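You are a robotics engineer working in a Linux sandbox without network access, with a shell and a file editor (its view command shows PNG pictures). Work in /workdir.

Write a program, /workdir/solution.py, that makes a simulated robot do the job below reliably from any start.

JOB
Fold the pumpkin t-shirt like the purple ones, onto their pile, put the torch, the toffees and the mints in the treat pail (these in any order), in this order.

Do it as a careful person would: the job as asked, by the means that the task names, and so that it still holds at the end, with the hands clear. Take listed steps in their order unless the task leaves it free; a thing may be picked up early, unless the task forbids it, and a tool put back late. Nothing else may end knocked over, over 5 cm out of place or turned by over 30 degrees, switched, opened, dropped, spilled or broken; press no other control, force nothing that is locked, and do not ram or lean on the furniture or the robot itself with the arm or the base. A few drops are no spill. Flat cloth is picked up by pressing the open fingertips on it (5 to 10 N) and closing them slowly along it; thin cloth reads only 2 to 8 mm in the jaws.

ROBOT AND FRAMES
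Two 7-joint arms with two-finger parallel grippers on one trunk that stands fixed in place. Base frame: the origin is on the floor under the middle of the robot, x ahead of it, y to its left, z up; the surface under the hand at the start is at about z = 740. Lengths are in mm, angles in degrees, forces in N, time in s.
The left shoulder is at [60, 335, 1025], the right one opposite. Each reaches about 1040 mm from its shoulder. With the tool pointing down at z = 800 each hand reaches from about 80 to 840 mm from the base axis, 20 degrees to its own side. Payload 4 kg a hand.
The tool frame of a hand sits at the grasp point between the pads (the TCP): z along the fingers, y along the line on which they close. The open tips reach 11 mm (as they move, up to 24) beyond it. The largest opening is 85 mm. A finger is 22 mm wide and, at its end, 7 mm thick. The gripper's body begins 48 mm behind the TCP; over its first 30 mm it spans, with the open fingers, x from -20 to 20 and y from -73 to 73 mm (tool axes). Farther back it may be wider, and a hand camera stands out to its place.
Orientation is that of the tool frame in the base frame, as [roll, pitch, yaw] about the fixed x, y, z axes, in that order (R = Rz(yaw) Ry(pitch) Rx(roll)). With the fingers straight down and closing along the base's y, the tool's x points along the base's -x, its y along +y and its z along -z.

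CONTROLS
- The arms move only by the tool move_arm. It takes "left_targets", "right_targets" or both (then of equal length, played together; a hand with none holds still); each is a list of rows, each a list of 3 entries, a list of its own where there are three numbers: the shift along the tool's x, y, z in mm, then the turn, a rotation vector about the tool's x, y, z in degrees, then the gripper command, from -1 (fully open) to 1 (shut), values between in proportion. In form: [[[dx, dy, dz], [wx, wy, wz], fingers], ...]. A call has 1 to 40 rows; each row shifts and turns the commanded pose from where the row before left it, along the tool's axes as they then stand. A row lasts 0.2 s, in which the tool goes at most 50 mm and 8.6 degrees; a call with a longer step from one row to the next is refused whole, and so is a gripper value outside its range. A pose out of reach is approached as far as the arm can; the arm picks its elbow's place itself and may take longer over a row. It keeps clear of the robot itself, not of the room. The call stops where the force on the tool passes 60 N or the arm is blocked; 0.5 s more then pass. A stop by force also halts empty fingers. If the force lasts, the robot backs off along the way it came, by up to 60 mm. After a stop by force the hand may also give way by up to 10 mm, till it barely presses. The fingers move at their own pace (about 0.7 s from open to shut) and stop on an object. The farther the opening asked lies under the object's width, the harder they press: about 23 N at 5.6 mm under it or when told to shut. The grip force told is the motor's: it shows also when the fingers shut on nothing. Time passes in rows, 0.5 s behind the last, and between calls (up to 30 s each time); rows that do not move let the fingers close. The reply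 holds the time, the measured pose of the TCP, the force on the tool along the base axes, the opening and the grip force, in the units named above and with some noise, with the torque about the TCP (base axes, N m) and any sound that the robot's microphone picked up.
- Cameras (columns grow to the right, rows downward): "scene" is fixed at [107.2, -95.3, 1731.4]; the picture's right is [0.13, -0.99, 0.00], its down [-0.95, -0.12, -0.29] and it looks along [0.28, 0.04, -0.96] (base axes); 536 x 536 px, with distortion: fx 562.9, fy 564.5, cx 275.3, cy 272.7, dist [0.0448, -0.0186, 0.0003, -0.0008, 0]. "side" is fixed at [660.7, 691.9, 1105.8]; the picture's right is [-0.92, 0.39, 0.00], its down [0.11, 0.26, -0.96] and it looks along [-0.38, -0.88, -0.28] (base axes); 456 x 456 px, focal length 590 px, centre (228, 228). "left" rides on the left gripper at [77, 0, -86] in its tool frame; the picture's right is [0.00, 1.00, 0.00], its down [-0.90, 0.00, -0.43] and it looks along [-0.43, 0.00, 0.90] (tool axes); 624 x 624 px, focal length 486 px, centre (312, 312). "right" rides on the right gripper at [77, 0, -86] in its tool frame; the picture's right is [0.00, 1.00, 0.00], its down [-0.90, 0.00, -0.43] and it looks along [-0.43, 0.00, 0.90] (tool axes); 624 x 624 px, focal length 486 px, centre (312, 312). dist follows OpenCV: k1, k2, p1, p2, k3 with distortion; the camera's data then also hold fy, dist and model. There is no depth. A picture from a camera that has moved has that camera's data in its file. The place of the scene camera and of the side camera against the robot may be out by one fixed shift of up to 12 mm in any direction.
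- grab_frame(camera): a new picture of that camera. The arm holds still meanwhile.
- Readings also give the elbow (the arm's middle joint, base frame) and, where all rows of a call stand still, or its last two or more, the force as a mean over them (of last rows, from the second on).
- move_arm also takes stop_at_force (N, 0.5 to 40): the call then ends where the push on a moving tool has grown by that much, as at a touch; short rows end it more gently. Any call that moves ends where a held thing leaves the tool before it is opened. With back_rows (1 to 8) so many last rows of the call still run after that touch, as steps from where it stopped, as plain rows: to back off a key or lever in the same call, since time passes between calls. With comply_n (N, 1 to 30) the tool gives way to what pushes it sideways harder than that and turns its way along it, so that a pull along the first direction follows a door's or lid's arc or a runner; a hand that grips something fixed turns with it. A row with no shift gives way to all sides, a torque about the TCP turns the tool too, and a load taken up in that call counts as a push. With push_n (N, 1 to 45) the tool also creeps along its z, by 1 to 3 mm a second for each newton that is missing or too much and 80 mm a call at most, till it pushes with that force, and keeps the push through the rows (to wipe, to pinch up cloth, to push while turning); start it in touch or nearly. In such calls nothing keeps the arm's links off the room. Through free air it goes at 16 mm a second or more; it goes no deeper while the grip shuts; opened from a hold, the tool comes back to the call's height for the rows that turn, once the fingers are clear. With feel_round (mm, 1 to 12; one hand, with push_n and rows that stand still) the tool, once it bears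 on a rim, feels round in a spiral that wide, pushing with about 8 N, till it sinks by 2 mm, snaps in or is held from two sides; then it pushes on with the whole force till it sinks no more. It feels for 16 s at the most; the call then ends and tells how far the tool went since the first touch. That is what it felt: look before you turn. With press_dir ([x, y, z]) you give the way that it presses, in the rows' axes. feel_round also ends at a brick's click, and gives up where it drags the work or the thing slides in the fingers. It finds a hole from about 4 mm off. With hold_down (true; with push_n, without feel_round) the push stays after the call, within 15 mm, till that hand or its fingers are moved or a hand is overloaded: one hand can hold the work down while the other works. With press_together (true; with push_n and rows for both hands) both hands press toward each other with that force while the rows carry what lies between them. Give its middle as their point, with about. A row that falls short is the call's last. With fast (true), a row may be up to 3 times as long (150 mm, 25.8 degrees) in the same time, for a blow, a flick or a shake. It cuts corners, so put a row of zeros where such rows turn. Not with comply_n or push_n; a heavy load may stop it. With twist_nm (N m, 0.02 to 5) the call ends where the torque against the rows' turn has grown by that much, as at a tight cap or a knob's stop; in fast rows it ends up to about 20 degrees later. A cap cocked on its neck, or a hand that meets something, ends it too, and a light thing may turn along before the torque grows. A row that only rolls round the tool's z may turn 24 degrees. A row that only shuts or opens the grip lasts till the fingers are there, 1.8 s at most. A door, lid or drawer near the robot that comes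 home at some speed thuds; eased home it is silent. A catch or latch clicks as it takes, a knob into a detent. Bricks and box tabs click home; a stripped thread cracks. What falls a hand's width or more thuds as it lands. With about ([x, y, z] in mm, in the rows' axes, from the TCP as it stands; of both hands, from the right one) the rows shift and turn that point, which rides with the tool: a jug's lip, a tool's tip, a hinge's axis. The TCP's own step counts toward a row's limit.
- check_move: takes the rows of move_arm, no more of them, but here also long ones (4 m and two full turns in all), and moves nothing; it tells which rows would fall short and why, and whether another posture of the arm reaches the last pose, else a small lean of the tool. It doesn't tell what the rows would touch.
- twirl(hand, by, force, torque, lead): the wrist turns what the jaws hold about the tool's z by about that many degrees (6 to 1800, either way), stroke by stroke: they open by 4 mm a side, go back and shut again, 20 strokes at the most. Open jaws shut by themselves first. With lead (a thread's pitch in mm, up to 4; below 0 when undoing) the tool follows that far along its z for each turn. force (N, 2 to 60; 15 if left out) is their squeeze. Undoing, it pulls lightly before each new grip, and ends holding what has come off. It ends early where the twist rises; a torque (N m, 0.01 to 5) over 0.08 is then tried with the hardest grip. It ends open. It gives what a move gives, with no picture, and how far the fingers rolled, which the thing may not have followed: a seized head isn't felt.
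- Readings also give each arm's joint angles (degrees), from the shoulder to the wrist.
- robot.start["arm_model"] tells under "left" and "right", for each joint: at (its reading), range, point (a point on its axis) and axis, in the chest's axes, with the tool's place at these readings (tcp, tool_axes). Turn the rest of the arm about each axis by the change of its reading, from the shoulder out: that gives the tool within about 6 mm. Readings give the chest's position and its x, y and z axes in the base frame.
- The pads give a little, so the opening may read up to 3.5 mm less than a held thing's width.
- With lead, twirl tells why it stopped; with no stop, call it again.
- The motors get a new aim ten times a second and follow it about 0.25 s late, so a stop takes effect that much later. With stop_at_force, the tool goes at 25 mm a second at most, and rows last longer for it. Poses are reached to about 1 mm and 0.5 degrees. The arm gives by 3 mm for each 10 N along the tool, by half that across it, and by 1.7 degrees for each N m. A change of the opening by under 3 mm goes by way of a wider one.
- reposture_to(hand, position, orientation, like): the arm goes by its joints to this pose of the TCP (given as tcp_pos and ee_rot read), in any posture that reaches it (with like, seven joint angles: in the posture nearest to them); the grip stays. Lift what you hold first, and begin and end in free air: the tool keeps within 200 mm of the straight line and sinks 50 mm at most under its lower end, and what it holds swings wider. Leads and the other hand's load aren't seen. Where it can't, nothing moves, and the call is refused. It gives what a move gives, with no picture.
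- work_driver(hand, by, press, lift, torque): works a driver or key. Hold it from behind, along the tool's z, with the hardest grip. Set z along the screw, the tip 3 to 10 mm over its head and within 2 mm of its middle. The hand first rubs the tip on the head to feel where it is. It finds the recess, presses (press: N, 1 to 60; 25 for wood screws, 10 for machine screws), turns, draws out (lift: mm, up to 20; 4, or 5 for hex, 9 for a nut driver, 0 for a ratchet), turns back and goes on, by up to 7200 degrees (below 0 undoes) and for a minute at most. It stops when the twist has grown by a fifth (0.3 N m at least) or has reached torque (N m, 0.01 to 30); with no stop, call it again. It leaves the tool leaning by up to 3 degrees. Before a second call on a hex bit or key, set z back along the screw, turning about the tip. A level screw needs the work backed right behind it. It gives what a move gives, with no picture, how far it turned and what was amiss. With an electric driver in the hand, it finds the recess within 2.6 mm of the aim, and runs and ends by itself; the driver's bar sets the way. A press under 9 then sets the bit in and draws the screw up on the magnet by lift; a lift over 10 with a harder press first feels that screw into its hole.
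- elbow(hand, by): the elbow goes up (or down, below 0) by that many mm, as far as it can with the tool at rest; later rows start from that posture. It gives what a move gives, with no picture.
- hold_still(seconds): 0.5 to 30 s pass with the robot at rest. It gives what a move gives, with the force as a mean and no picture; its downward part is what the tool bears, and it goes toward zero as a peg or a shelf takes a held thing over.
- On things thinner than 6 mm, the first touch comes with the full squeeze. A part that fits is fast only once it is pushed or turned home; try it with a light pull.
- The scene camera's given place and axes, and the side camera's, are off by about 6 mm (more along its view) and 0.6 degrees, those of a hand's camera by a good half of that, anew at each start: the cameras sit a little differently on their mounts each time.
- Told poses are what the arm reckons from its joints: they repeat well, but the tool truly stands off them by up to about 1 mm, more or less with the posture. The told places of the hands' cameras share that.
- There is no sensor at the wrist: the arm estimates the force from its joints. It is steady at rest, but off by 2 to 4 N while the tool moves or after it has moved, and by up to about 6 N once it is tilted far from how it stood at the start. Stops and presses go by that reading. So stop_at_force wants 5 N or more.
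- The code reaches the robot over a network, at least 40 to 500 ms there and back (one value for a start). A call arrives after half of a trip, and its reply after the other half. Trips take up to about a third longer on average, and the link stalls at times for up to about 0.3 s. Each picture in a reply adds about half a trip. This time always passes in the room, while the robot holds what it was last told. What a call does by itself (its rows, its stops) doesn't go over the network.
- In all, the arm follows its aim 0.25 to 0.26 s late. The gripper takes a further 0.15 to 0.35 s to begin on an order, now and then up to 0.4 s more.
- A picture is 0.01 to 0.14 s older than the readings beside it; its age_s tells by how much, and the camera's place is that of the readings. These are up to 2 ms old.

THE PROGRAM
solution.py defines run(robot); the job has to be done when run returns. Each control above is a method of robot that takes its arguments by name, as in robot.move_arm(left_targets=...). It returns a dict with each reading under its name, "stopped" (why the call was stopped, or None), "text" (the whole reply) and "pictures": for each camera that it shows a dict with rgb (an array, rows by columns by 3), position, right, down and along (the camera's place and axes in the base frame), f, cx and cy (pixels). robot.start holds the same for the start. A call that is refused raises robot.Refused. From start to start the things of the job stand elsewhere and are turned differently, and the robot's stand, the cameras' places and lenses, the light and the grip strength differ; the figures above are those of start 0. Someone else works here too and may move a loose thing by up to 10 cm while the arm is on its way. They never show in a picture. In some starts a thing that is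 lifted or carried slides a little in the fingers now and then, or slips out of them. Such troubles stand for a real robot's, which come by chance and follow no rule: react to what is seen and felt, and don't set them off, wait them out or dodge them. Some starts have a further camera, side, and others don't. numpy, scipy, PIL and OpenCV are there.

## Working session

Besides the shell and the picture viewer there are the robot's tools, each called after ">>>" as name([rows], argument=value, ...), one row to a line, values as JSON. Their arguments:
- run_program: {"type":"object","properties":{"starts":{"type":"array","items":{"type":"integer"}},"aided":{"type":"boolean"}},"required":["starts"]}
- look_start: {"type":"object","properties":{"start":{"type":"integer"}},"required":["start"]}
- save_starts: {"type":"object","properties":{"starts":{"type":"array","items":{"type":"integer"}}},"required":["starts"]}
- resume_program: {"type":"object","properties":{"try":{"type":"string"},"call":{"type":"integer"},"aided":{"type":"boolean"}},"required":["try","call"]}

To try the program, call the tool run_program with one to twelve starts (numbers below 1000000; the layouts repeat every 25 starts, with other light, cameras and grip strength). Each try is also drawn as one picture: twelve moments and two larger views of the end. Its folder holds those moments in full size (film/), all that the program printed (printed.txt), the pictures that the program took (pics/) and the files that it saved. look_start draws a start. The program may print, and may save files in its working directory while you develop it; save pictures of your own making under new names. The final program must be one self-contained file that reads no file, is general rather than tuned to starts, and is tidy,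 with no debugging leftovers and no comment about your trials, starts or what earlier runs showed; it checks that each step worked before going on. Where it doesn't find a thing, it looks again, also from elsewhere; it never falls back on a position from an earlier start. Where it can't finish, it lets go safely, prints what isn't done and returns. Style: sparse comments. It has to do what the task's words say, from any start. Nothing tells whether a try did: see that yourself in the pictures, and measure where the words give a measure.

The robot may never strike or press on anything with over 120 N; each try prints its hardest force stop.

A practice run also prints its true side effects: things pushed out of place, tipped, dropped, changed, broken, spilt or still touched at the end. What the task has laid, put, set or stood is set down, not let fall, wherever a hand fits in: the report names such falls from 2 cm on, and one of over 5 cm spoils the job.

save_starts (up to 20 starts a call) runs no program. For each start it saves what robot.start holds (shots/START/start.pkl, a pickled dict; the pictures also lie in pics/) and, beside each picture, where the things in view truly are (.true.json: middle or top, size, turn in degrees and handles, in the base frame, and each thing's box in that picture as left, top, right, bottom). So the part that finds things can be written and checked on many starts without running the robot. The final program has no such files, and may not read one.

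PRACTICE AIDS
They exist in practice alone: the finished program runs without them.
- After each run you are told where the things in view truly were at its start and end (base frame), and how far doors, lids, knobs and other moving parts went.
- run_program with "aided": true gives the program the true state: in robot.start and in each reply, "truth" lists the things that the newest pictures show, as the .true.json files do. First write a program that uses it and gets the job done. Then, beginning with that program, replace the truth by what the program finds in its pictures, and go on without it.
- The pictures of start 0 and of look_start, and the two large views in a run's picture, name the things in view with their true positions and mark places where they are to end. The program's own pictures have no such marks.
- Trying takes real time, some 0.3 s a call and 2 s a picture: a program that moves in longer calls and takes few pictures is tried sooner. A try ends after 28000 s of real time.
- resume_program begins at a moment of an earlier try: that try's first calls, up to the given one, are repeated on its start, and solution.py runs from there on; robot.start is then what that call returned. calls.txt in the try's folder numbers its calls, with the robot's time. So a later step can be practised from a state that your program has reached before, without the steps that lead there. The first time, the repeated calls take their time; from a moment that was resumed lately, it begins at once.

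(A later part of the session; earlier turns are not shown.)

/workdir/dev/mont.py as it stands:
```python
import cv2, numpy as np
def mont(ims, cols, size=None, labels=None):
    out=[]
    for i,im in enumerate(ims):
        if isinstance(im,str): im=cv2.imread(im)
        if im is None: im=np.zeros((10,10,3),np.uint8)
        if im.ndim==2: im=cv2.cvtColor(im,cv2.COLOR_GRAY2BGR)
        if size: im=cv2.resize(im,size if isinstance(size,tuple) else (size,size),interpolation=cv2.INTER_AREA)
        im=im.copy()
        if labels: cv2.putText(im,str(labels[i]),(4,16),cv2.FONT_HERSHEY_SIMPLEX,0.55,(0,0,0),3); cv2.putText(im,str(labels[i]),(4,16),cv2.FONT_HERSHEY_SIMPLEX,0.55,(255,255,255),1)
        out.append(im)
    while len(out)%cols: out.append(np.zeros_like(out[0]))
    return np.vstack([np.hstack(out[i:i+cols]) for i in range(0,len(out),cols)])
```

```bash
cd /workdir; ls; ls dev; cat dev/mk.sh; cat dev/p0_head.py dev/p1_motion.py
```

```text
__pycache__
dev
pics
runs
shots
solution.py
start0
viz
dbg.py
dry.py
e1.py
e2.py
e3.py
e4.py
e5.py
e6.py
e7.py
e8.py
e9.py
ecommon.py
glog.py
lib0.py
mk.sh
mont.py
ortho.py
p0_head.py
p1_motion.py
p2_vision.py
rows.py
sheet.py
view.py
cd /workdir; cat dev/p0_head.py dev/p1_motion.py dev/p2_vision.py dev/dbg.py dev/ecommon.py dev/$1.py > solution.py; python3 -m py_compile solution.py; date
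import math
from collections import namedtuple

import cv2
import numpy as np
from scipy import ndimage, optimize
from scipy.spatial.transform import Rotation as Rot

# ---------------------------------------------------------------- motion

HANDS = ("left", "right")
SIDE = {"left": 1, "right": -1}
SHOULDER = {"left": np.array([60.0, 335.0, 1025.0]), "right": np.array([60.0, -335.0, 1025.0])}
UPPER_ARM, FOREARM, WRIST = 421.0, 314.0, 310.0
TIP = 24.0
UP = np.array([0.0, 0.0, 1.0])


class Failed(Exception):
    pass


def vec(*parts):
    return np.hstack(parts).astype(float)


def unit(degrees):
    return np.array([math.cos(math.radians(degrees)), math.sin(math.radians(degrees))])


def heading(v):
    return math.degrees(math.atan2(v[1], v[0]))


def wrap(angle, period=360.0):
    return (angle + period / 2) % period - period / 2


def norm(v):
    return float(np.linalg.norm(v))


def tip_reach(gap):
    """How far the fingertips stand beyond the TCP at this opening."""
    return math.sqrt(56.7 ** 2 - (gap / 2 - 5.5) ** 2) - 32.0


class Pose(namedtuple("Pose", "tip yaw lean gap")):
    """Place of the shut fingertips, heading of the camera side, lean of the fingers, opening."""

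    def rot(self):
        tilt = Rot.from_rotvec([self.lean[1], -self.lean[0], 0.0], degrees=True)
        return tilt * Rot.from_euler("xz", [180.0, self.yaw], degrees=True)

    def tcp(self):
        return self.tip - TIP * self.rot().apply(UP)

    def but(self, **changes):
        return self._replace(**changes)

    def moved(self, *shift):
        return self._replace(tip=self.tip + vec(*shift))

    def toward(self, other, t):
        return Pose(*(a + (b - a) * t for a, b in zip(self, other)))


def pose(tip, yaw=0.0, lean=(0.0, 0.0), gap=0.0):
    return Pose(vec(tip), float(yaw), vec(lean), float(gap))


def azimuth(hand, point):
    return heading(np.asarray(point)[:2] - SHOULDER[hand][:2])


def slack(hand, p):
    """Room left to the arm's limits with the elbow up; below 0 the pose is out of reach."""
    axis = p.rot().apply(UP)
    arm = p.tip - (TIP + WRIST) * axis - SHOULDER[hand]
    d = norm(arm)
    room = min(722.0 - d, d - 270.0)
    if room < 0:
        return room
    along = arm / d
    above = UP - along * along[2]
    a = (UPPER_ARM ** 2 - FOREARM ** 2 + d * d) / (2 * d)
    elbow = along * a + above / norm(above) * math.sqrt(UPPER_ARM ** 2 - a * a)
    bend = math.degrees(math.acos(np.clip((arm - elbow) @ axis / FOREARM, -1, 1)))
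    return min(room, 3 * (110.0 - bend))


def within_reach(hand, p, way=None):
    """The pose, leant along the heading `way` as little as its reach demands."""
    way = unit(azimuth(hand, p.tip) if way is None else way)
    for extra in sorted(np.arange(-40.0, 76.0, 2.5), key=abs):
        leant = p.but(lean=p.lean + way * extra)
        if norm(leant.lean) <= 76.0 and slack(hand, leant) >= 10.0:
            return leant
    raise Failed(f"the {hand} hand cannot reach {np.round(p.tip)}")


def pinch_pose(hand, point, yaw=None, tilt=0.0):
    """A pose that puts both fingertips on the point: it leans only across the closing line."""
    yaw = azimuth(hand, point) if yaw is None else yaw
    return within_reach(hand, pose(point, yaw, unit(yaw) * tilt), yaw)


class Body:
    """The two arms, moved through absolute poses."""

    def __init__(self, robot):
        self.robot = robot
        self.state = robot.start
        self.aim = {}
        for hand in HANDS:
            roll = azimuth(hand, self.state[hand + "_tcp_pos"]) - SIDE[hand] * self.state[hand + "_joint angles"][6]
            gap = self.gap(hand)
            self.aim[hand] = self.measured(hand, pose((0, 0, 0), roll, gap=min(gap, 85.0) if gap > 15 else 0.0))

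    def gap(self, hand):
        return self.state[hand + "_finger_gap"]

    def force(self, hand):
        return vec(self.state[hand + "_wrist_force"])

    def measured(self, hand, like=None):
        like = like or self.aim[hand]
        rot = Rot.from_euler("xyz", self.state[hand + "_ee_rot"], degrees=True)
        axis = rot.apply(UP)
        lean = axis[:2] / max(norm(axis[:2]), 1e-9) * math.degrees(math.acos(np.clip(-axis[2], -1, 1)))
        upright = Rot.from_rotvec([-lean[1], lean[0], 0.0], degrees=True) * rot
        yaw = like.yaw + wrap(heading(upright.apply([1.0, 0.0, 0.0])) - like.yaw)
        return pose(vec(self.state[hand + "_tcp_pos"]) + TIP * axis, yaw, lean, like.gap)

    def paths(self, legs, step):
        """Each leg maps hands to poses; "step" and "rows" set its pace."""
        now = {h: self.aim[h] for h in HANDS if any(h in leg for leg in legs)}
        paths = {h: [] for h in now}
        for leg in legs:
            rows = leg.get("rows", 1)
            for h, a in now.items():
                b = leg.get(h, a)
                turn = math.hypot(b.yaw - a.yaw, norm(b.lean - a.lean))
                only_rolls = norm(b.tip - a.tip) + norm(b.lean - a.lean) < 1e-6
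                rows = max(rows, math.ceil(turn / (23.0 if only_rolls else 7.8)),
                           math.ceil(norm(b.tcp() - a.tcp()) / leg.get("step", step)))
            for h, a in now.items():
                now[h] = leg.get(h, a)
                paths[h] += [a.toward(now[h], k / rows) for k in range(1, rows + 1)]
        return paths

    def rows(self, hand, path):
        rows, a = [], self.aim[hand]
        for b in path:
            back = a.rot().inv()
            rows.append([back.apply(b.tcp() - a.tcp()).tolist(), (back * b.rot()).as_rotvec(degrees=True).tolist(),
                         float(np.clip(1 - b.gap / 42.5, -1, 1))])
            a = b
        return rows

    def move(self, *legs, step=48.0, **options):
        """Returns why the move was stopped, or None."""
        paths = self.paths(legs, step)
        for first in range(0, len(next(iter(paths.values()))), 40):
            part = {h: path[first:first + 40] for h, path in paths.items()}
            self.state = self.robot.move_arm(**{h + "_targets": self.rows(h, p) for h, p in part.items()}, **options)
            for h, path in part.items():
                self.aim[h] = path[-1]
                actual = self.measured(h)
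                pressing = self.force(h)[2] > 3.5 and actual.tip[2] > path[-1].tip[2]
                off = norm(actual.tip - path[-1].tip) + abs(actual.yaw - path[-1].yaw) + norm(actual.lean - path[-1].lean)
                if self.state["stopped"] or "out of reach" in self.state["text"] or off > (14.0 if pressing else 4.0):
                    self.aim[h] = actual
            if self.state["stopped"]:
                return self.state["stopped"]
        return None

    def settle(self, hand, p):
        """Goes to the pose with the elbow up and slightly out."""
        turn = -SIDE[hand] * azimuth(hand, p.tip)
        like = [turn - 18.0, 30.0, -25.0, 85.0, 12.0, 70.0, -turn - SIDE[hand] * p.yaw - 5.0]
        self.state = self.robot.reposture_to(hand=hand, position=p.tcp().tolist(), like=like,
                                             orientation=p.rot().as_euler("xyz", degrees=True).tolist())
        self.aim[hand] = p.but(gap=self.aim[hand].gap)

    def picture(self, camera):
        self.state = {**self.state, **self.robot.grab_frame(camera=camera)}
        return self.state["pictures"][camera]
```

```bash
cd /workdir; cat dev/p2_vision.py dev/dbg.py dev/ecommon.py dev/e9.py
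```

```text
# ---------------------------------------------------------------- pictures

TABLE = 740.0


def project(pic, points):
    d = np.asarray(points, float) - pic["position"]
    depth = np.maximum(d @ pic["along"], 1e-3)
    x, y = d @ pic["right"] / depth, d @ pic["down"] / depth
    if pic.get("dist") is not None:
        k1, k2, p1, p2, k3 = pic["dist"]
        r2 = np.minimum(x * x + y * y, 1.5)
        gain = 1 + r2 * (k1 + r2 * (k2 + r2 * k3))
        x, y = (x * gain + 2 * p1 * x * y * (r2 < 1.5) + p2 * (r2 + 2 * x * x) * (r2 < 1.5),
                y * gain + 2 * p2 * x * y * (r2 < 1.5) + p1 * (r2 + 2 * y * y) * (r2 < 1.5))
    return np.stack([pic["f"] * x + pic["cx"], pic.get("fy", pic["f"]) * y + pic["cy"]], -1)


def on_level(pic, pixels, z):
    """Where the rays through these pixels meet the level z."""
    pixels = np.asarray(pixels, float).reshape(-1, 1, 2)
    lens = np.array([[pic["f"], 0, pic["cx"]], [0, pic.get("fy", pic["f"]), pic["cy"]], [0, 0, 1]], float)
    dist = pic.get("dist")
    flat = cv2.undistortPoints(pixels, lens, None if dist is None else np.asarray(dist, float))[:, 0]
    rays = flat[:, :1] * pic["right"] + flat[:, 1:] * pic["down"] + pic["along"]
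    return (pic["position"] + rays * ((z - pic["position"][2]) / np.minimum(rays[:, 2:], -1e-3)))[:, :2]


def tidy(mask, size=3):
    return cv2.morphologyEx(mask.astype(np.uint8), cv2.MORPH_OPEN, np.ones((size, size), np.uint8)) > 0


def colours(pic):
    """Masks of the picture by colour, judged against the wood so that the light cancels out."""
    if "masks" in pic:
        return pic["masks"]
    rgb = cv2.GaussianBlur(pic["rgb"].astype(np.float32), (0, 0), 0.8)
    red, green, blue = np.moveaxis(np.log(rgb + 4), -1, 0)
    a, b, lit = red - green, green - blue, rgb.max(-1)
    woody = (a > 0.04) & (a < 0.37) & (b > 0.2) & (b < 0.55) & (lit > 70) & (lit < 250)
    a0, b0 = (np.median(a[woody]), np.median(b[woody])) if woody.mean() > 0.01 else (0.22, 0.37)
    a, b = a - a0, b - b0
    masks = {
        "wood": (a > -0.13) & (a < 0.1) & (b > -0.2) & (b < 0.2) & (lit > 50),
        "shirt": (a + 0.3 * np.clip(b, -0.1, 0.4) > 0.19) & (a > 0.06) & (b > -0.08) & (b > 0.45 * a - 0.22) & (lit > 45),
        "pile": (b < -0.6) & (a > -0.14) & (a < 0.45) & (lit > 35),
        "pail": (a < -0.42) & (b > -0.05) & (lit > 25),
        "torch": (a < 0.03) & (a > -0.32) & (b > 0.36) & (lit > 70),
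        "toffees": (a < -0.33) & (b < -0.58) & (lit > 45),
        "mints": (a > 0.3) & (b < 0.45 * a - 0.32) & (b > -0.62) & (lit > 60),
    }
    pic["masks"] = {name: tidy(m, 2 if name in ("mints", "toffees") else 3) for name, m in masks.items()}
    pic["masks"]["dark"] = lit < 0.55 * np.median(lit[woody]) if woody.any() else lit < 80
    return pic["masks"]


def blobs(mask, least=30):
    """The connected patches of a mask, largest first."""
    count, labels, stats, _ = cv2.connectedComponentsWithStats(mask.astype(np.uint8))
    order = sorted(range(1, count), key=lambda i: -stats[i, cv2.CC_STAT_AREA])
    return [labels == i for i in order[:8] if stats[i, cv2.CC_STAT_AREA] >= least]


def contour(mask):
    found, _ = cv2.findContours(mask.astype(np.uint8), cv2.RETR_EXTERNAL, cv2.CHAIN_APPROX_NONE)
    return max(found, key=cv2.contourArea)[:, 0].astype(float)


def shirt_mask(pic):
    patches = blobs(cv2.morphologyEx(colours(pic)["shirt"].astype(np.uint8), cv2.MORPH_CLOSE, np.ones((5, 5), np.uint8)), 400)
    return ndimage.binary_fill_holes(patches[0]) if patches else None


import time, pickle
JOINTS = True
_LOG = open("log.txt", "w")
def note(*a):
    print(*a, file=_LOG, flush=True)
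_T0 = time.time(); _N = [0]
def log(b, tag=""):
    s = b.state
    out = []
    for h in HANDS:
        m = b.measured(h)
        out.append(f"{h[0]}:{np.round(m.tip).astype(int).tolist()} y{m.yaw:.0f} l{np.round(m.lean).astype(int).tolist()} F{s[h+'_wrist_force']} g{s[h+'_finger_gap']}" + (f" j{np.round(s[h+'_joint angles']).astype(int).tolist()}".replace(", ", ",") if JOINTS else ""))
    extra = [l for l in s["text"].split("\n") if "out of reach" in l or "stopped" in l or "sound" in l or "clear" in l]
    note(f"[{s['clock']:.1f} {time.time()-_T0:.0f}s] {tag}", *out, *[e[:220] for e in extra])
def truth(b, name="pumpkin t-shirt"):
    for t in b.state.get("truth") or []:
        if t["name"] == name and "centre" in t:
            return t
def tr(b):
    t = truth(b)
    if t: note("   truth", np.array(t["own_corners"] + [t["neck"]], int).tolist(), t["lies_open"], t["top_z"])
_picture = Body.picture
def _saved(self, camera):
    p = _picture(self, camera)
    _N[0] += 1
    with open(f"v{_N[0]:02d}_{camera}.pkl", "wb") as f:
        pickle.dump({"pic": p, "s": {k: v for k, v in self.state.items() if k != "pictures"}}, f)
    tr(self)
    return p
Body.picture = _saved
_move = Body.move
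def _logged(self, *a, **k):
    r = _move(self, *a, **k)
    log(self)
    return r
Body.move = _logged

_settle = Body.settle
def _lsettle(self, *a, **k):
    _settle(self, *a, **k)
    log(self, "settle")
Body.settle = _lsettle
import os, re
START = int(re.search(r"start(\d+)", os.getcwd()).group(1)) if re.search(r"start(\d+)", os.getcwd()) else -1
def pinch(b, at, opening=35.0, press=2.0, hover=60):
    b.move({h: within_reach(h, p.moved(0, 0, 130)).but(gap=opening) for h, p in at.items()})
    over = {h: p.but(gap=opening).moved(0, 0, hover) for h, p in at.items()}
    near = {h: p.but(gap=opening).moved(0, 0, 8) for h, p in at.items()}
    g = lambda gap: {h: p.but(gap=gap).moved(0, 0, -press + tip_reach(gap) - TIP) for h, p in at.items()}
    return b.move(over, near, {**g(opening), "rows": 2}, g(0), g(0))
def release(b, hands=HANDS, gap=30.0, up=80, back=0):
    away = lambda p: p.but(tip=p.tip - back * p.rot().apply(UP), gap=gap)
    return b.move({h: b.aim[h].but(gap=gap) for h in hands}, {h: away(b.aim[h]) for h in hands},
                  {h: within_reach(h, away(b.aim[h]).moved(0, 0, up)) for h in hands})
def view_pose(hand, target, height, yaw=0.0, least=24.0, row=9.0):
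    for tilt in np.arange(least, 70, 2.0):
        lean = unit(yaw) * tilt
        p = pose((0, 0, 0), yaw, lean, 85)
        cam = p.tcp() + p.rot().apply([77, 0, -86])
        ahead = height * math.tan(math.radians(tilt - 25.5 + row))
        p = p.but(tip=vec(vec(target[:2]) - unit(yaw) * ahead, 740 + height) - cam)
        if slack(hand, p) > 10:
            return p
PARK = {"left": pose((480, 420, 1000), 0, (10, 0), 40), "right": pose((480, -520, 1000), 0, (10, 0), 40)}
def overview(b, x, y, height=520, z=742):
    b.move({"left": PARK["left"], "right": view_pose("right", (x, y), height) or view_pose("right", (x, y), height, least=10)})
    pic = b.picture("right")
    return on_level(pic, contour(shirt_mask(pic)), z)
def stage1(b, yc, x0, Brel=(78, -84), back=100, opening=40):
    t = truth(b); c = vec(t["centre"][:2]); oc = np.array(t["own_corners"])
    th = heading(oc[3] - oc[2]) - 121.6
    loc = lambda x, y: c + x * unit(th) + y * unit(th + 90)
    for h in HANDS:
        b.settle(h, PARK[h])
    at = {"left": pinch_pose("left", vec(loc(-49, 89), 742.5), th - 44, 20),
          "right": pinch_pose("right", vec(loc(*Brel), 741), th)}
    pinch(b, at, opening=opening)
    both = lambda x, half, z, lean: {h: within_reach(h, pose((x, yc + SIDE[h] * half, z), 0, (lean, 0))) for h in HANDS}
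    H = 195
    b.move({h: b.aim[h].moved(0, 0, 80) for h in HANDS}, both(x0 + 200, H + 10, 1090, 30), both(x0 + 120, H, 1070, 30),
           both(x0 + 400, H, 840, 20), both(x0 + 400 - back, H, 750, 10), step=45)
    release(b)

class Frame(namedtuple("Frame", "origin angle")):
    def axes(self):
        return np.array([unit(self.angle), unit(self.angle + 90)])
    def local(self, points):
        return (np.asarray(points, float) - self.origin) @ self.axes().T
    def world(self, *point):
        return self.origin + vec(*point) @ self.axes()

def furthest(points, angle):
    return points[np.argmax(points @ unit(angle))]

def flat_frame(outline):
    """Frame of a spread shirt: origin at the collar's top, first axis toward the hem."""
    frame = Frame(outline.mean(0), 0.0)
    for _ in range(3):
        o = frame.local(outline)
        end = o[:, 0].max()
        body = o[(o[:, 0] > end - 190) & (o[:, 0] < end - 45)]
        middle = (body[:, 1].max() + body[:, 1].min()) / 2
        sides = [np.polyfit(*body[s * (body[:, 1] - middle) > 0].T, 1) for s in (1, -1)]
        slope, offset = np.mean(sides, 0)
        frame = Frame(frame.world(0, offset), frame.angle + math.degrees(math.atan(slope)))
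    o = frame.local(outline)
    peaks = [furthest(o[abs(o[:, 1] - s * 52) < 30], 180) for s in (1, -1)]
    top = np.mean(peaks, 0)
    hem = np.mean([furthest(o, s * 45) for s in (1, -1)], 0)
    note("flat: width", abs(sides[0][1] - sides[1][1]), "top", top, "hem", hem, "peaks", peaks)
    return Frame(frame.world(top), frame.angle + heading(hem - top))


def stage2(b, o, yc, x0, w=128, narrow=None):
    neck = vec(truth(b)["neck"][:2])
    at = {}
    for h in HANDS:
        near = o[abs(o[:, 1] - (neck[1] + SIDE[h] * w)) < 3]
        p = near[np.argmax(near[:, 0])] - vec(5, 0)
        at[h] = pinch_pose(h, vec(p, 742.5), -SIDE[h] * 75, 25)
    pinch(b, at, opening=35)
    both = lambda x, z, lean, w=w - 1, inward=20: {h: within_reach(h, pose((x, yc + SIDE[h] * w, z), -SIDE[h] * 80, (lean, -SIDE[h] * inward)), 0) for h in HANDS}
    b.move({h: b.aim[h].moved(0, 0, 80) for h in HANDS}, both(x0 + 490, 1160, 40))
    if narrow:
        b.move(both(x0 + 460, 1130, 38), both(x0 + 190, 870, 15), both(x0 + 100, 780, 5, narrow, 26), both(x0 + 85, 760, 2, narrow, 26), both(x0 + 65, 752, 0), step=45)
    else:
        b.move(both(x0 + 460, 1130, 38), both(x0 + 140, 800, 5), both(x0 + 65, 752, 0), step=45)
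    release(b)

def untuck(b, frame, outline, mode):
    o = frame.local(outline)
    o = o[o[:, 0] < 200]
    spots = {}
    for h in HANDS:
        s = SIDE[h]
        if s * furthest(o, s * 110)[1] < 222:
            a = 135 if mode < 2 else 105
            spots[h] = furthest(o, s * a) - unit(s * a) * 4
    note("untuck", spots)
    if not spots:
        return False
    at = {h: pinch_pose(h, vec(frame.world(p), 742.0), frame.angle + SIDE[h] * 90) for h, p in spots.items()}
    pinch(b, at, 30)
    go = lambda ds, dt, z: {h: within_reach(h, at[h].but(tip=vec(frame.world(p + vec(ds, SIDE[h] * dt)), z))) for h, p in spots.items()}
    legs = [[go(0, -15, 820), go(-5, -60, 760)],
            [go(0, -15, 820), go(-5, -60, 762), go(0, 0, 756)],
            [go(0, -10, 815), go(-5, 15, 790)]][mode]
    b.move(*legs, step=30)
    release(b, list(spots), gap=30)
    return True

def pull_sleeves(b, frame, outline):
    o = frame.local(outline)
    o = o[o[:, 0] < 200]
    spots = {h: furthest(o, SIDE[h] * 105) - unit(SIDE[h] * 105) * 6 for h in HANDS}
    note("pull", spots)
    at = {h: pinch_pose(h, vec(frame.world(p), 742.0), frame.angle + SIDE[h] * 90) for h, p in spots.items()}
    pinch(b, at, 30)
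    goal = {h: p + np.clip(vec(100, SIDE[h] * 236) - p, -45, 45) for h, p in spots.items()}
    go = lambda k, z: {h: within_reach(h, at[h].but(tip=vec(frame.world(p + k * (goal[h] - p)), z))) for h, p in spots.items()}
    b.move(go(0.2, 765), go(1, 752), step=25)
    release(b, gap=30)

def fold_side(b, frame, outline, side, hem=99.0, top=110.0, inset=4.0, tilt=45.0, opening=30.0, arc=0.6):
    o = frame.local(outline)
    far, near = ("left", "right") if side > 0 else ("right", "left")
    out = frame.angle + side * 90
    spots = {far: furthest(o[abs(o[:, 0] - o[:, 0].max() + 30) < 3], side * 90), near: furthest(o[o[:, 0] < 200], side * 112)}
    note("fold", side, spots)
    at = {h: pinch_pose(h, vec(frame.world(p - vec(0, side * inset)), 742.0), out) for h, p in spots.items()}
    pinch(b, at, opening)
    legs = []
    for angle in (30, 60, 90, 120, 150, 180):
        leg = {}
        for h, (s, t) in spots.items():
            half = hem if h == far else top
            d = abs(t) - 8 - half
            c, n = unit(angle)
            tip = vec(frame.world(s, side * (half + d * c)), 744 + arc * d * n + 14 * min(angle / 90, 1))
            leg[h] = within_reach(h, at[h].but(tip=tip, lean=at[h].lean * (1 - angle / 180) + unit(out) * tilt * angle / 180))
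        legs.append(leg)
    b.move(*legs, step=30)
    release(b, gap=28.0, back=25)

def fold_half(b, frame, outline, over=14.0, inset=6, margin=14):
    o = frame.local(outline)
    end = o[:, 0].max()
    span = lambda a, z: [furthest(o[(o[:, 0] > a) & (o[:, 0] < z)], s * 90)[1] for s in (1, -1)]
    top, hem = span(0, 45), span(end - 60, end)
    shift = np.mean(hem) - np.mean(top)
    length = (end + over) / 2
    spots = {h: furthest(o[(abs(o[:, 1] - t) < 3)], 180) + vec(inset, 0) for h, t in zip(HANDS, (top[0] - margin, top[1] + margin))}
    note("half", spots)
    note("spans", top, hem, end)
    at = {h: pinch_pose(h, vec(frame.world(p), 744.5), frame.angle - SIDE[h] * 100, 27) for h, p in spots.items()}
    pinch(b, at)
    legs = []
    for angle in (20, 45, 70, 95, 120, 145, 165, 180):
        leg = {}
        for h, (s, t) in spots.items():
            d = length - s
            c, n = unit(angle)
            tip = vec(frame.world(length - d * c - 15 * angle / 180, t + shift * angle / 180), 746 + 0.75 * d * n + 16 * min(angle / 90, 1))
            leg[h] = within_reach(h, at[h].but(tip=tip), frame.angle)
        legs.append(leg)
    b.move(*legs, step=40)
    release(b, gap=26.0, back=25)

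def box_of(outline):
    (cx, cy), (a, c), angle = cv2.minAreaRect(outline.astype(np.float32))
    f = Frame(vec(cx, cy), wrap(angle, 90))
    return f, np.ptp(f.local(outline), axis=0)

def transfer(b, outline, pile, mode):
    f, size = box_of(outline)
    note("packet", f, size)
    h = "right"
    L, W = size
    if mode in (0, 1):
        yaw = 90
        at = pinch_pose(h, vec(f.world(-L / 2 + 12, 0), 748.0), f.angle + yaw)
        pinch(b, {h: at}, 48)
        P = lambda s, z, lean: {h: within_reach(h, pose(vec(pile.world(s, 0), z), pile.angle + yaw, unit(pile.angle) * lean), pile.angle)}
        if mode == 0:
            b.move({h: at.but(tip=vec(f.world(-L / 2 + 40, 0), 850))}, {h: within_reach(h, at.but(tip=vec(f.world(L / 2 - 40, 0), 1030)))}, P(L / 2 + 15, 1030, 0), step=35)
            b.picture("side")
            b.move(P(L / 2 + 5, 782 + L - 20, 0), P(-L / 2 + 60, 830, 15), P(-L / 2 + 18, 797, 20), step=30)
        else:
            b.move({h: at.moved(0, 0, 60)}, {h: within_reach(h, at.but(tip=vec(f.world(L / 2 + 30, -80), 900)))}, P(L / 2 + 90, 900, 0), step=35)
            b.picture("side")
            b.move(P(L / 2, 850, 10), P(-L / 2 + 60, 815, 20), P(-L / 2 + 18, 797, 20), step=30)
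    else:
        at = pinch_pose(h, vec(f.world(0, -W / 2 + 10), 746.0), f.angle)
        pinch(b, {h: at}, 48)
        P = lambda t, z, lean: {h: within_reach(h, pose(vec(pile.world(0, t), z), pile.angle, unit(pile.angle + 90) * lean))}
        b.move({h: at.moved(0, 0, 60)}, P(W / 2 + 40, 850, 20), P(W / 2 - 40, 850, 25), step=30)
        b.picture("side")
        b.move(P(-W / 2 + 60, 820, 30), P(-W / 2 + 16, 797, 30), step=30)
    release(b, [h], gap=40.0, back=25)
def run(robot):
    V = START // 25 - 20
    b = Body(robot)
    yc = -72; x0 = 290
    stage1(b, yc, x0)
    o = overview(b, x0 + 280, yc)
    stage2(b, o, yc, x0, narrow=82 if V < 4 else None)
    look = lambda z=742: overview(b, x0 + 220, yc, 620, z)
    o = look()
    f = flat_frame(o)
    if untuck(b, f, o, V % 3):
        o = look()
        if V % 3 == 0:
            pull_sleeves(b, f, o)
            o = look()
    f = flat_frame(o)
    fold_side(b, f, o, -1, arc=[0.6, 0.4][V % 2])
    o = look()
    fold_side(b, f, o, 1, arc=[0.6, 0.4][V % 2])
    o = look(746)
    fold_half(b, f, o)
    o = overview(b, x0 + 340, yc, 450, z=755)
    transfer(b, o, Frame(vec(516, -432), -3.0), [0, 1, 2, 0][V % 4])
    overview(b, 516, -432, 450)
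```

View /workdir/start0/pics/000_scene.png

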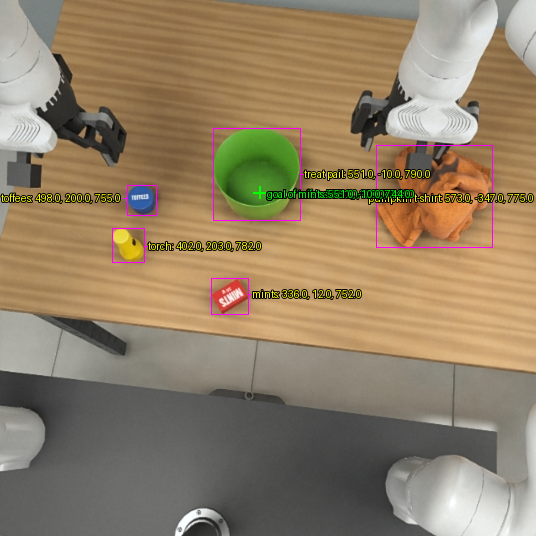

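```bash
cd /workdir; cat viz/info.txt | head -60; ls runs | tail -30; ls runs/012_start470 runs/012_start470/film; cat runs/012_start470/calls.txt | cut -c1-150 | tail -15; cat dev/sheet.py dev/rows.py dev/view.py
```

```text
0 ['scene', 'right', 'left', 'side'] [ 107.2  -95.3 1731.4] (536, 536, 3) 563 (624, 624, 3)
     pumpkin t-shirt [573.0, -347.0, 775.0] None None None 0.21 858.0
     torch [402.0, 203.0, 782.0] [40.0, 40.0, 85.0] 5.0 0 None None
     toffees [498.0, 200.0, 755.0] [48.0, 48.0, 30.0] -78.0 0 None None
     mints [336.0, 12.0, 752.0] [55.0, 36.0, 24.0] 129.0 0 None None
     treat pail [551.0, -10.0, 790.0] [150.0, 146.0, 100.0] 165.0 0 None None
1 ['scene', 'right', 'left', 'side'] [ 546.4 -114.  1694.7] (536, 536, 3) 553 (624, 624, 3)
     pumpkin t-shirt [569.0, -141.0, 775.0] None None None 0.21 858.0
     torch [417.0, 285.0, 782.0] [40.0, 40.0, 85.0] -63.0 0 None None
     toffees [424.0, -3.0, 755.0] [48.0, 48.0, 30.0] 31.0 0 None None
     mints [440.0, 135.0, 752.0] [55.0, 36.0, 24.0] 91.0 0 None None
     treat pail [701.0, 123.0, 790.0] [150.0, 146.0, 100.0] -81.0 0 None None
2 ['scene', 'right', 'left', 'side'] [ 523.3 -235.5 1696.1] (536, 536, 3) 567 (624, 624, 3)
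     pumpkin t-shirt [625.0, -214.0, 775.0] None None None 0.21 858.0
     torch [572.0, 39.0, 782.0] [40.0, 40.0, 85.0] 42.0 0 None None
     toffees [543.0, 297.0, 755.0] [48.0, 48.0, 30.0] -171.0 0 None None
     mints [639.0, 216.0, 752.0] [55.0, 36.0, 24.0] -67.0 0 None None
     treat pail [716.0, 56.0, 790.0] [150.0, 146.0, 100.0] -118.0 0 None None
3 ['scene', 'right', 'left', 'side'] [ 489.   220.6 1757.9] (536, 536, 3) 517 (624, 624, 3)
     pumpkin t-shirt [605.0, 165.0, 775.0] None None None 0.21 858.0
     torch [495.0, 284.0, 782.0] [40.0, 40.0, 85.0] 105.0 0 None None
     toffees [436.0, 688.0, 755.0] [48.0, 48.0, 30.0] 118.0 0 None None
     mints [516.0, 381.0, 752.0] [55.0, 36.0, 24.0] -92.0 0 None None
     treat pail [700.0, 426.0, 790.0] [150.0, 146.0, 100.0] -107.0 0 None None
4 ['scene', 'right', 'left', 'side'] [ 444.7  -40.1 1725.8] (536, 536, 3) 469 (624, 624, 3)
     pumpkin t-shirt [671.0, -103.0, 775.0] None None None 0.2 858.0
     torch [504.0, 169.0, 782.0] [40.0, 40.0, 85.0] -8.0 0 None None
     toffees [606.0, 313.0, 755.0] [48.0, 48.0, 30.0] 124.0 0 None None
     mints [464.0, 253.0, 752.0] [55.0, 36.0, 24.0] 56.0 0 None None
     treat pail [663.0, 135.0, 790.0] [150.0, 146.0, 100.0] 25.0 0 None None
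5 ['scene', 'right', 'left', 'side'] [ 714.7  114.1 1704.7] (536, 536, 3) 444 (624, 624, 3)
     pumpkin t-shirt [728.0, -419.0, 775.0] None None None 0.21 858.0
     torch [489.0, -286.0, 782.0] [40.0, 40.0, 85.0] -123.0 0 None None
     toffees [541.0, 82.0, 755.0] [48.0, 48.0, 30.0] -176.0 0 None None
     mints [504.0, -146.0, 752.0] [55.0, 36.0, 24.0] 150.0 0 None None
     treat pail [694.0, -152.0, 790.0] [150.0, 146.0, 100.0] -92.0 0 None None
6 ['scene', 'right', 'left', 'side'] [ 753.8  381.4 1726. ] (536, 536, 3) 531 (624, 624, 3)
     pumpkin t-shirt [561.0, 68.0, 775.0] None None None 0.21 858.0
     torch [564.0, 581.0, 782.0] [40.0, 40.0, 85.0] 26.0 0 None None
     toffees [520.0, 297.0, 755.0] [48.0, 48.0, 30.0] -96.0 0 None None
     mints [473.0, 512.0, 752.0] [55.0, 36.0, 24.0] -8.0 0 None None
     treat pail [722.0, 448.0, 790.0] [150.0, 146.0, 100.0] -107.0 0 None None
7 ['scene', 'right', 'left', 'side'] [ 262.2 -150.2 1683.3] (536, 536, 3) 549 (624, 624, 3)
     pumpkin t-shirt [547.0, -256.0, 775.0] None None None 0.2 858.0
     torch [328.0, 178.0, 782.0] [40.0, 40.0, 85.0] 152.0 0 None None
     toffees [431.0, 145.0, 755.0] [48.0, 48.0, 30.0] 169.0 0 None None
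     mints [520.0, 10.0, 752.0] [55.0, 36.0, 24.0] 24.0 0 None None
     treat pail [628.0, 197.0, 790.0] [150.0, 146.0, 100.0] -98.0 0 None None
8 ['scene', 'right', 'left', 'side'] [ 518.5 -170.9 2004.1] (536, 536, 3) 723 (624, 624, 3)
     pumpkin t-shirt [503.0, -121.0, 775.0] None None None 0.21 858.0
     torch [258.0, 202.0, 782.0] [40.0, 40.0, 85.0] 54.0 0 None None
     toffees [423.0, 314.0, 755.0] [48.0, 48.0, 30.0] 164.0 0 None None
     mints [354.0, 158.0, 752.0] [55.0, 36.0, 24.0] -36.0 0 None None
     treat pail [575.0, 238.0, 790.0] [150.0, 146.0, 100.0] -56.0 0 None None
9 ['scene', 'right', 'left', 'side'] [ 420.6   79.7 1720.8] (536, 536, 3) 432 (624, 624, 3)
     pumpkin t-shirt [607.0, -246.0, 775.0] None None None 0.2 858.0
     torch [438.0, 146.0, 782.0] [40.0, 40.0, 85.0] -3.0 0 None None
     toffees [471.0, 284.0, 755.0] [48.0, 48.0, 30.0] 118.0 0 None None
     mints [474.0, -47.0, 752.0] [55.0, 36.0, 24.0] -127.0 0 None None
     treat pail [689.0, 166.0, 790.0] [150.0, 146.0, 100.0] -126.0 0 None None
010_start195
010_start20
010_start45
010_start70
010_start95
011_start95
012_start220
012_start245
012_start270
012_start295
012_start320
012_start345
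012_start370
012_start395
012_start420
012_start445
012_start470
012_start495
013_start520
013_start545
013_start570
013_start595
013_start620
013_start645
013_start670
013_start695
013_start720
013_start745
013_start770
013_start795
runs/012_start470:
calls.txt
film
film.png
log.txt
pics
printed.txt
solution.py
v01_right.pkl
v02_right.pkl
v03_right.pkl
v04_left.pkl
v05_right.pkl
v06_right.pkl
v07_right.pkl

runs/012_start470/film:
00_0s.png
01_8s.png
02_20s.png
03_26s.png
04_41s.png
05_46s.png
06_61s.png
07_69s.png
08_85s.png
09_91s.png
10_105s.png
11_109s.png
22 68.6 s move_arm
23 72.5 s move_arm
24 72.6 s grab_frame
25 77.7 s move_arm
26 81.1 s move_arm
27 85.4 s move_arm
28 87.2 s move_arm
29 91.4 s move_arm
30 91.5 s grab_frame
31 95.8 s move_arm
32 98.8 s move_arm
33 103.2 s move_arm
34 105.2 s move_arm
35 109.3 s move_arm
36 109.3 s grab_frame
import sys; sys.path.insert(0,'/workdir/dev')
from view import *
run=sys.argv[1]; size=int(sys.argv[2]); cols=int(sys.argv[3]); sel=sys.argv[4] if len(sys.argv)>4 else ':'; half=int(sys.argv[5]) if len(sys.argv)>5 else 270
ims=[];lab=[]
for r in sorted(glob.glob(f'/workdir/runs/{run}*'),key=lambda r:int(r.split('start')[-1])):
    fs=sorted(glob.glob(r+'/v*pkl'))
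    if ',' in sel: fs=[fs[i] if -len(fs)<=i<len(fs) else None for i in eval(sel)]
    else: fs=eval('fs['+sel+']')
    for f in fs:
        if f is None: ims.append(np.zeros((9,9,3),np.uint8)); lab.append(''); continue
        d=load(f); lab.append(r.split('start')[-1]+' '+os.path.basename(f)[1:3]); t=truth(d)
        if ('right' in f or 'left' in f) and t and half:
            c=np.array(t['corners']).mean(0)
            ims.append(oview(d,c[0],c[1],half,size=size,grid=0 if size<450 else 50,z=742 if t['centre'][2]<775 else 795))
        else: ims.append(d['pic']['rgb'][...,::-1])
cv2.imwrite('/workdir/viz/m.png',mont(ims,cols,size,lab))
import sys; sys.path.insert(0,'/workdir/dev')
from view import *
run=sys.argv[1]; size=int(sys.argv[2]); cols=int(sys.argv[3]); starts=eval(sys.argv[4]) if len(sys.argv)>4 else None; first=int(sys.argv[5]) if len(sys.argv)>5 else 0
ims=[];lab=[]
for r in sorted(glob.glob(f'/workdir/runs/{run}*'),key=lambda r:int(r.split('start')[-1])):
    if starts and int(r.split('start')[-1]) not in starts: continue
    fs=sorted(glob.glob(r+'/v*pkl'))[first:][:cols]
    for f in fs+[None]*(cols-len(fs)):
        if f is None: ims.append(np.zeros((9,9,3),np.uint8)); lab.append(''); continue
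        d=load(f); t=truth(d); lab.append(r.split('start')[-1]+' '+os.path.basename(f)[1:3]+(f" z{t['top_z']-740:.0f}" if t else ''))
        if ('right' in f or 'left' in f) and t:
            c=np.array(t['corners']).mean(0)
            ims.append(oview(d,c[0],c[1],260,size=size,grid=0,marks=False,z=742 if t['centre'][2]<775 else 795))
        else: ims.append(d['pic']['rgb'][...,::-1])
cv2.imwrite('/workdir/viz/m.png',mont(ims,cols,size,lab))
import sys,glob,pickle,os
sys.path.insert(0,'/workdir/dev')
from mont import *; from ortho import *
def load(f):
    return pickle.load(open(f,'rb'))
def truth(d,name='pumpkin t-shirt'):
    for t in d['s'].get('truth') or []:
        if t['name']==name and 'centre' in t: return t
def oview(d,cx,cy,half=200,z=742,res=None,size=600,grid=50,marks=True):
    res=res or 2*half/size
    o=ortho(d['pic'],cx-half,cx+half,cy-half,cy+half,z,res)[:size,:size,::-1].copy()
    px=lambda x,y:(int(round((cy+half-y)/res)),int(round((cx+half-x)/res)))
    if grid:
      for x in range(int((cx-half)//grid+1)*grid,int(cx+half),grid):
        for y in range(int((cy-half)//grid+1)*grid,int(cy+half),grid):
            cv2.drawMarker(o,px(x,y),(255,255,255),cv2.MARKER_CROSS,5,1)
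        cv2.putText(o,str(x),(0,px(x,0)[1]+4),0,0.38,(0,0,0),1)
      for y in range(int((cy-half)//grid+1)*grid,int(cy+half),grid):
        cv2.putText(o,str(y),(px(0,y)[0]-14,size-4),0,0.38,(0,0,0),1)
    t=truth(d)
    if t and marks:
        for i,c in enumerate(t['own_corners']+[t['neck']]):
            cv2.circle(o,px(c[0],c[1]),4,(255,0,0),1); cv2.putText(o,str(i),px(c[0],c[1]),0,0.5,(255,0,0),1)
    return o
def views(run): return sorted(glob.glob(f'/workdir/runs/{run}*/v*.pkl'))
if __name__=='__main__':
    fs=views(sys.argv[1])
    if len(sys.argv)>2: fs=eval('fs['+sys.argv[2]+']')
    size=int(sys.argv[3]) if len(sys.argv)>3 else 460
    cv2.imwrite('/workdir/viz/m.png',mont([load(f)['pic']['rgb'][...,::-1] for f in fs],min(len(fs),max(1,1500//size)),size,[os.path.basename(f)[:-4] for f in fs]))
```

```bash
cd /workdir; python3 dev/rows.py 012 380 4 "(470,)" 3; cp viz/m.png viz/m1.png; cat runs/012_start470/log.txt | tail -12 | cut -c1-330; sed -n 61,200p viz/info.txt | grep -E "t-shirt|pail" | cut -c1-60 | paste - -
```

```text
[81.1 624s]  l:[710, 76, 743] y90 l[0, -20] F[-2.4, 0.0, 5.8] g2.3 j[-4,75,-52,49,34,63,-117] r:[403, 171, 744] y90 l[0, -20] F[-0.6, 1.7, 5.8] g2.1 j[53,76,-34,33,40,95,18]
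[85.4 677s]  l:[710, -28, 758] y90 l[31, 28] F[-1.9, 1.6, -0.9] g2.3 j[41,78,-20,34,63,78,-155] r:[401, -117, 759] y90 l[0, 45] F[0.3, 0.8, 0.6] g2.1 j[-43,70,-59,126,46,13,53]
[87.2 698s]  l:[697, -40, 856] y89 l[31, 28] F[-1.0, 0.5, -3.0] g24.4 j[43,71,-19,32,60,85,-149] r:[402, -136, 856] y90 l[0, 45] F[1.1, 0.0, -2.2] g23.9 j[-52,63,-77,124,36,28,53]
[91.4 705s]  l:[481, 420, 1000] y0 l[10, 0] F[0.4, -0.7, -1.2] g40.7 j[-67,38,-90,98,44,75,-29] r:[474, -66, 1168] y-0 l[24, 0] F[-0.5, -0.3, -2.0] g85.3 j[5,16,-54,73,33,84,-56]
   truth [[712, -37, 764], [711, -91, 761], [405, -111, 750], [400, -131, 757], [314, -70, 742]] 0.47 776.0
half {'left': array([22.0468159 , 73.79381154]), 'right': array([ 67.40202478, -73.83493549])}
[95.8 712s]  l:[327, 5, 874] y-106 l[-7, -26] F[0.6, -0.3, 0.2] g35.7 j[-18,65,-94,117,62,55,9] r:[370, -142, 875] y105 l[-7, 26] F[0.3, -0.4, -0.9] g34.9 j[-42,52,-82,118,35,48,51]
[98.8 750s]  l:[329, 3, 746] y-105 l[-7, -27] F[2.0, -1.8, 7.1] g2.7 j[-14,74,-76,123,85,43,-1] r:[371, -142, 745] y105 l[-6, 26] F[0.3, -0.6, 4.6] g1.7 j[-32,60,-60,124,53,28,46]
[103.2 813s]  l:[713, 2, 762] y-105 l[-5, -26] F[-0.7, -1.5, -0.5] g2.7 j[2,87,-86,33,61,80,73] r:[667, -143, 761] y105 l[-7, 26] F[0.1, -0.1, -0.8] g1.7 j[-18,79,-69,56,42,72,77]
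[105.2 828s]  l:[714, 14, 864] y-105 l[-2, -27] F[1.5, -1.5, -0.6] g25.6 j[0,79,-89,34,59,85,70] r:[669, -155, 864] y105 l[-7, 26] F[0.2, -0.3, -1.3] g25.6 j[-18,71,-71,51,38,81,77]
[109.3 836s]  l:[480, 420, 1000] y-0 l[10, 0] F[-0.3, -0.6, -1.5] g39.7 j[-68,34,-84,98,38,71,-23] r:[588, -67, 1058] y0 l[24, 0] F[-0.4, -1.2, -0.7] g85.3 j[9,28,-41,75,37,68,-54]
   truth [[706, -38, 755], [701, -79, 755], [581, -117, 757], [660, -23, 749], [730, -76, 748]] 0.24 790.0
     pumpkin t-shirt [495.0, -272.0, 775.0] None None None 0	     treat pail [594.0, 55.0, 790.0] [150.0, 146.0, 100.0] -
     pumpkin t-shirt [474.0, -386.0, 775.0] None None None 0	     treat pail [441.0, -157.0, 790.0] [150.0, 146.0, 100.0]
     pumpkin t-shirt [525.0, -101.0, 775.0] None None None 0	     treat pail [632.0, 262.0, 790.0] [150.0, 146.0, 100.0] 
     pumpkin t-shirt [490.0, -112.0, 775.0] None None None 0	     treat pail [687.0, 107.0, 790.0] [150.0, 146.0, 100.0] 
     pumpkin t-shirt [518.0, -270.0, 775.0] None None None 0	     treat pail [636.0, 90.0, 790.0] [150.0, 146.0, 100.0] -
     pumpkin t-shirt [447.0, -162.0, 775.0] None None None 0	     treat pail [590.0, 123.0, 790.0] [150.0, 146.0, 100.0] 
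     pumpkin t-shirt [609.0, 61.0, 775.0] None None None 0.2	     treat pail [679.0, 364.0, 790.0] [150.0, 146.0, 100.0] 
     pumpkin t-shirt [483.0, -316.0, 775.0] None None None 0	     treat pail [516.0, 137.0, 790.0] [150.0, 146.0, 100.0] 
     pumpkin t-shirt [681.0, -328.0, 775.0] None None None 0	     pumpkin t-shirt [481.0, -249.0, 775.0] None None None 0
     treat pail [563.0, 83.0, 790.0] [150.0, 146.0, 100.0] -	     pumpkin t-shirt [486.0, -110.0, 775.0] None None None 0
     treat pail [701.0, 324.0, 790.0] [150.0, 146.0, 100.0] 	     pumpkin t-shirt [745.0, -250.0, 775.0] None None None 0
     treat pail [676.0, 71.0, 790.0] [150.0, 146.0, 100.0] 1	     pumpkin t-shirt [549.0, -196.0, 775.0] None None None 0
     treat pail [716.0, 82.0, 790.0] [150.0, 146.0, 100.0] -	     pumpkin t-shirt [503.0, -95.0, 775.0] None None None 0.
     treat pail [619.0, 184.0, 790.0] [150.0, 146.0, 100.0] 	     pumpkin t-shirt [534.0, -132.0, 775.0] None None None 0
     treat pail [580.0, 106.0, 790.0] [150.0, 146.0, 100.0] 	
```

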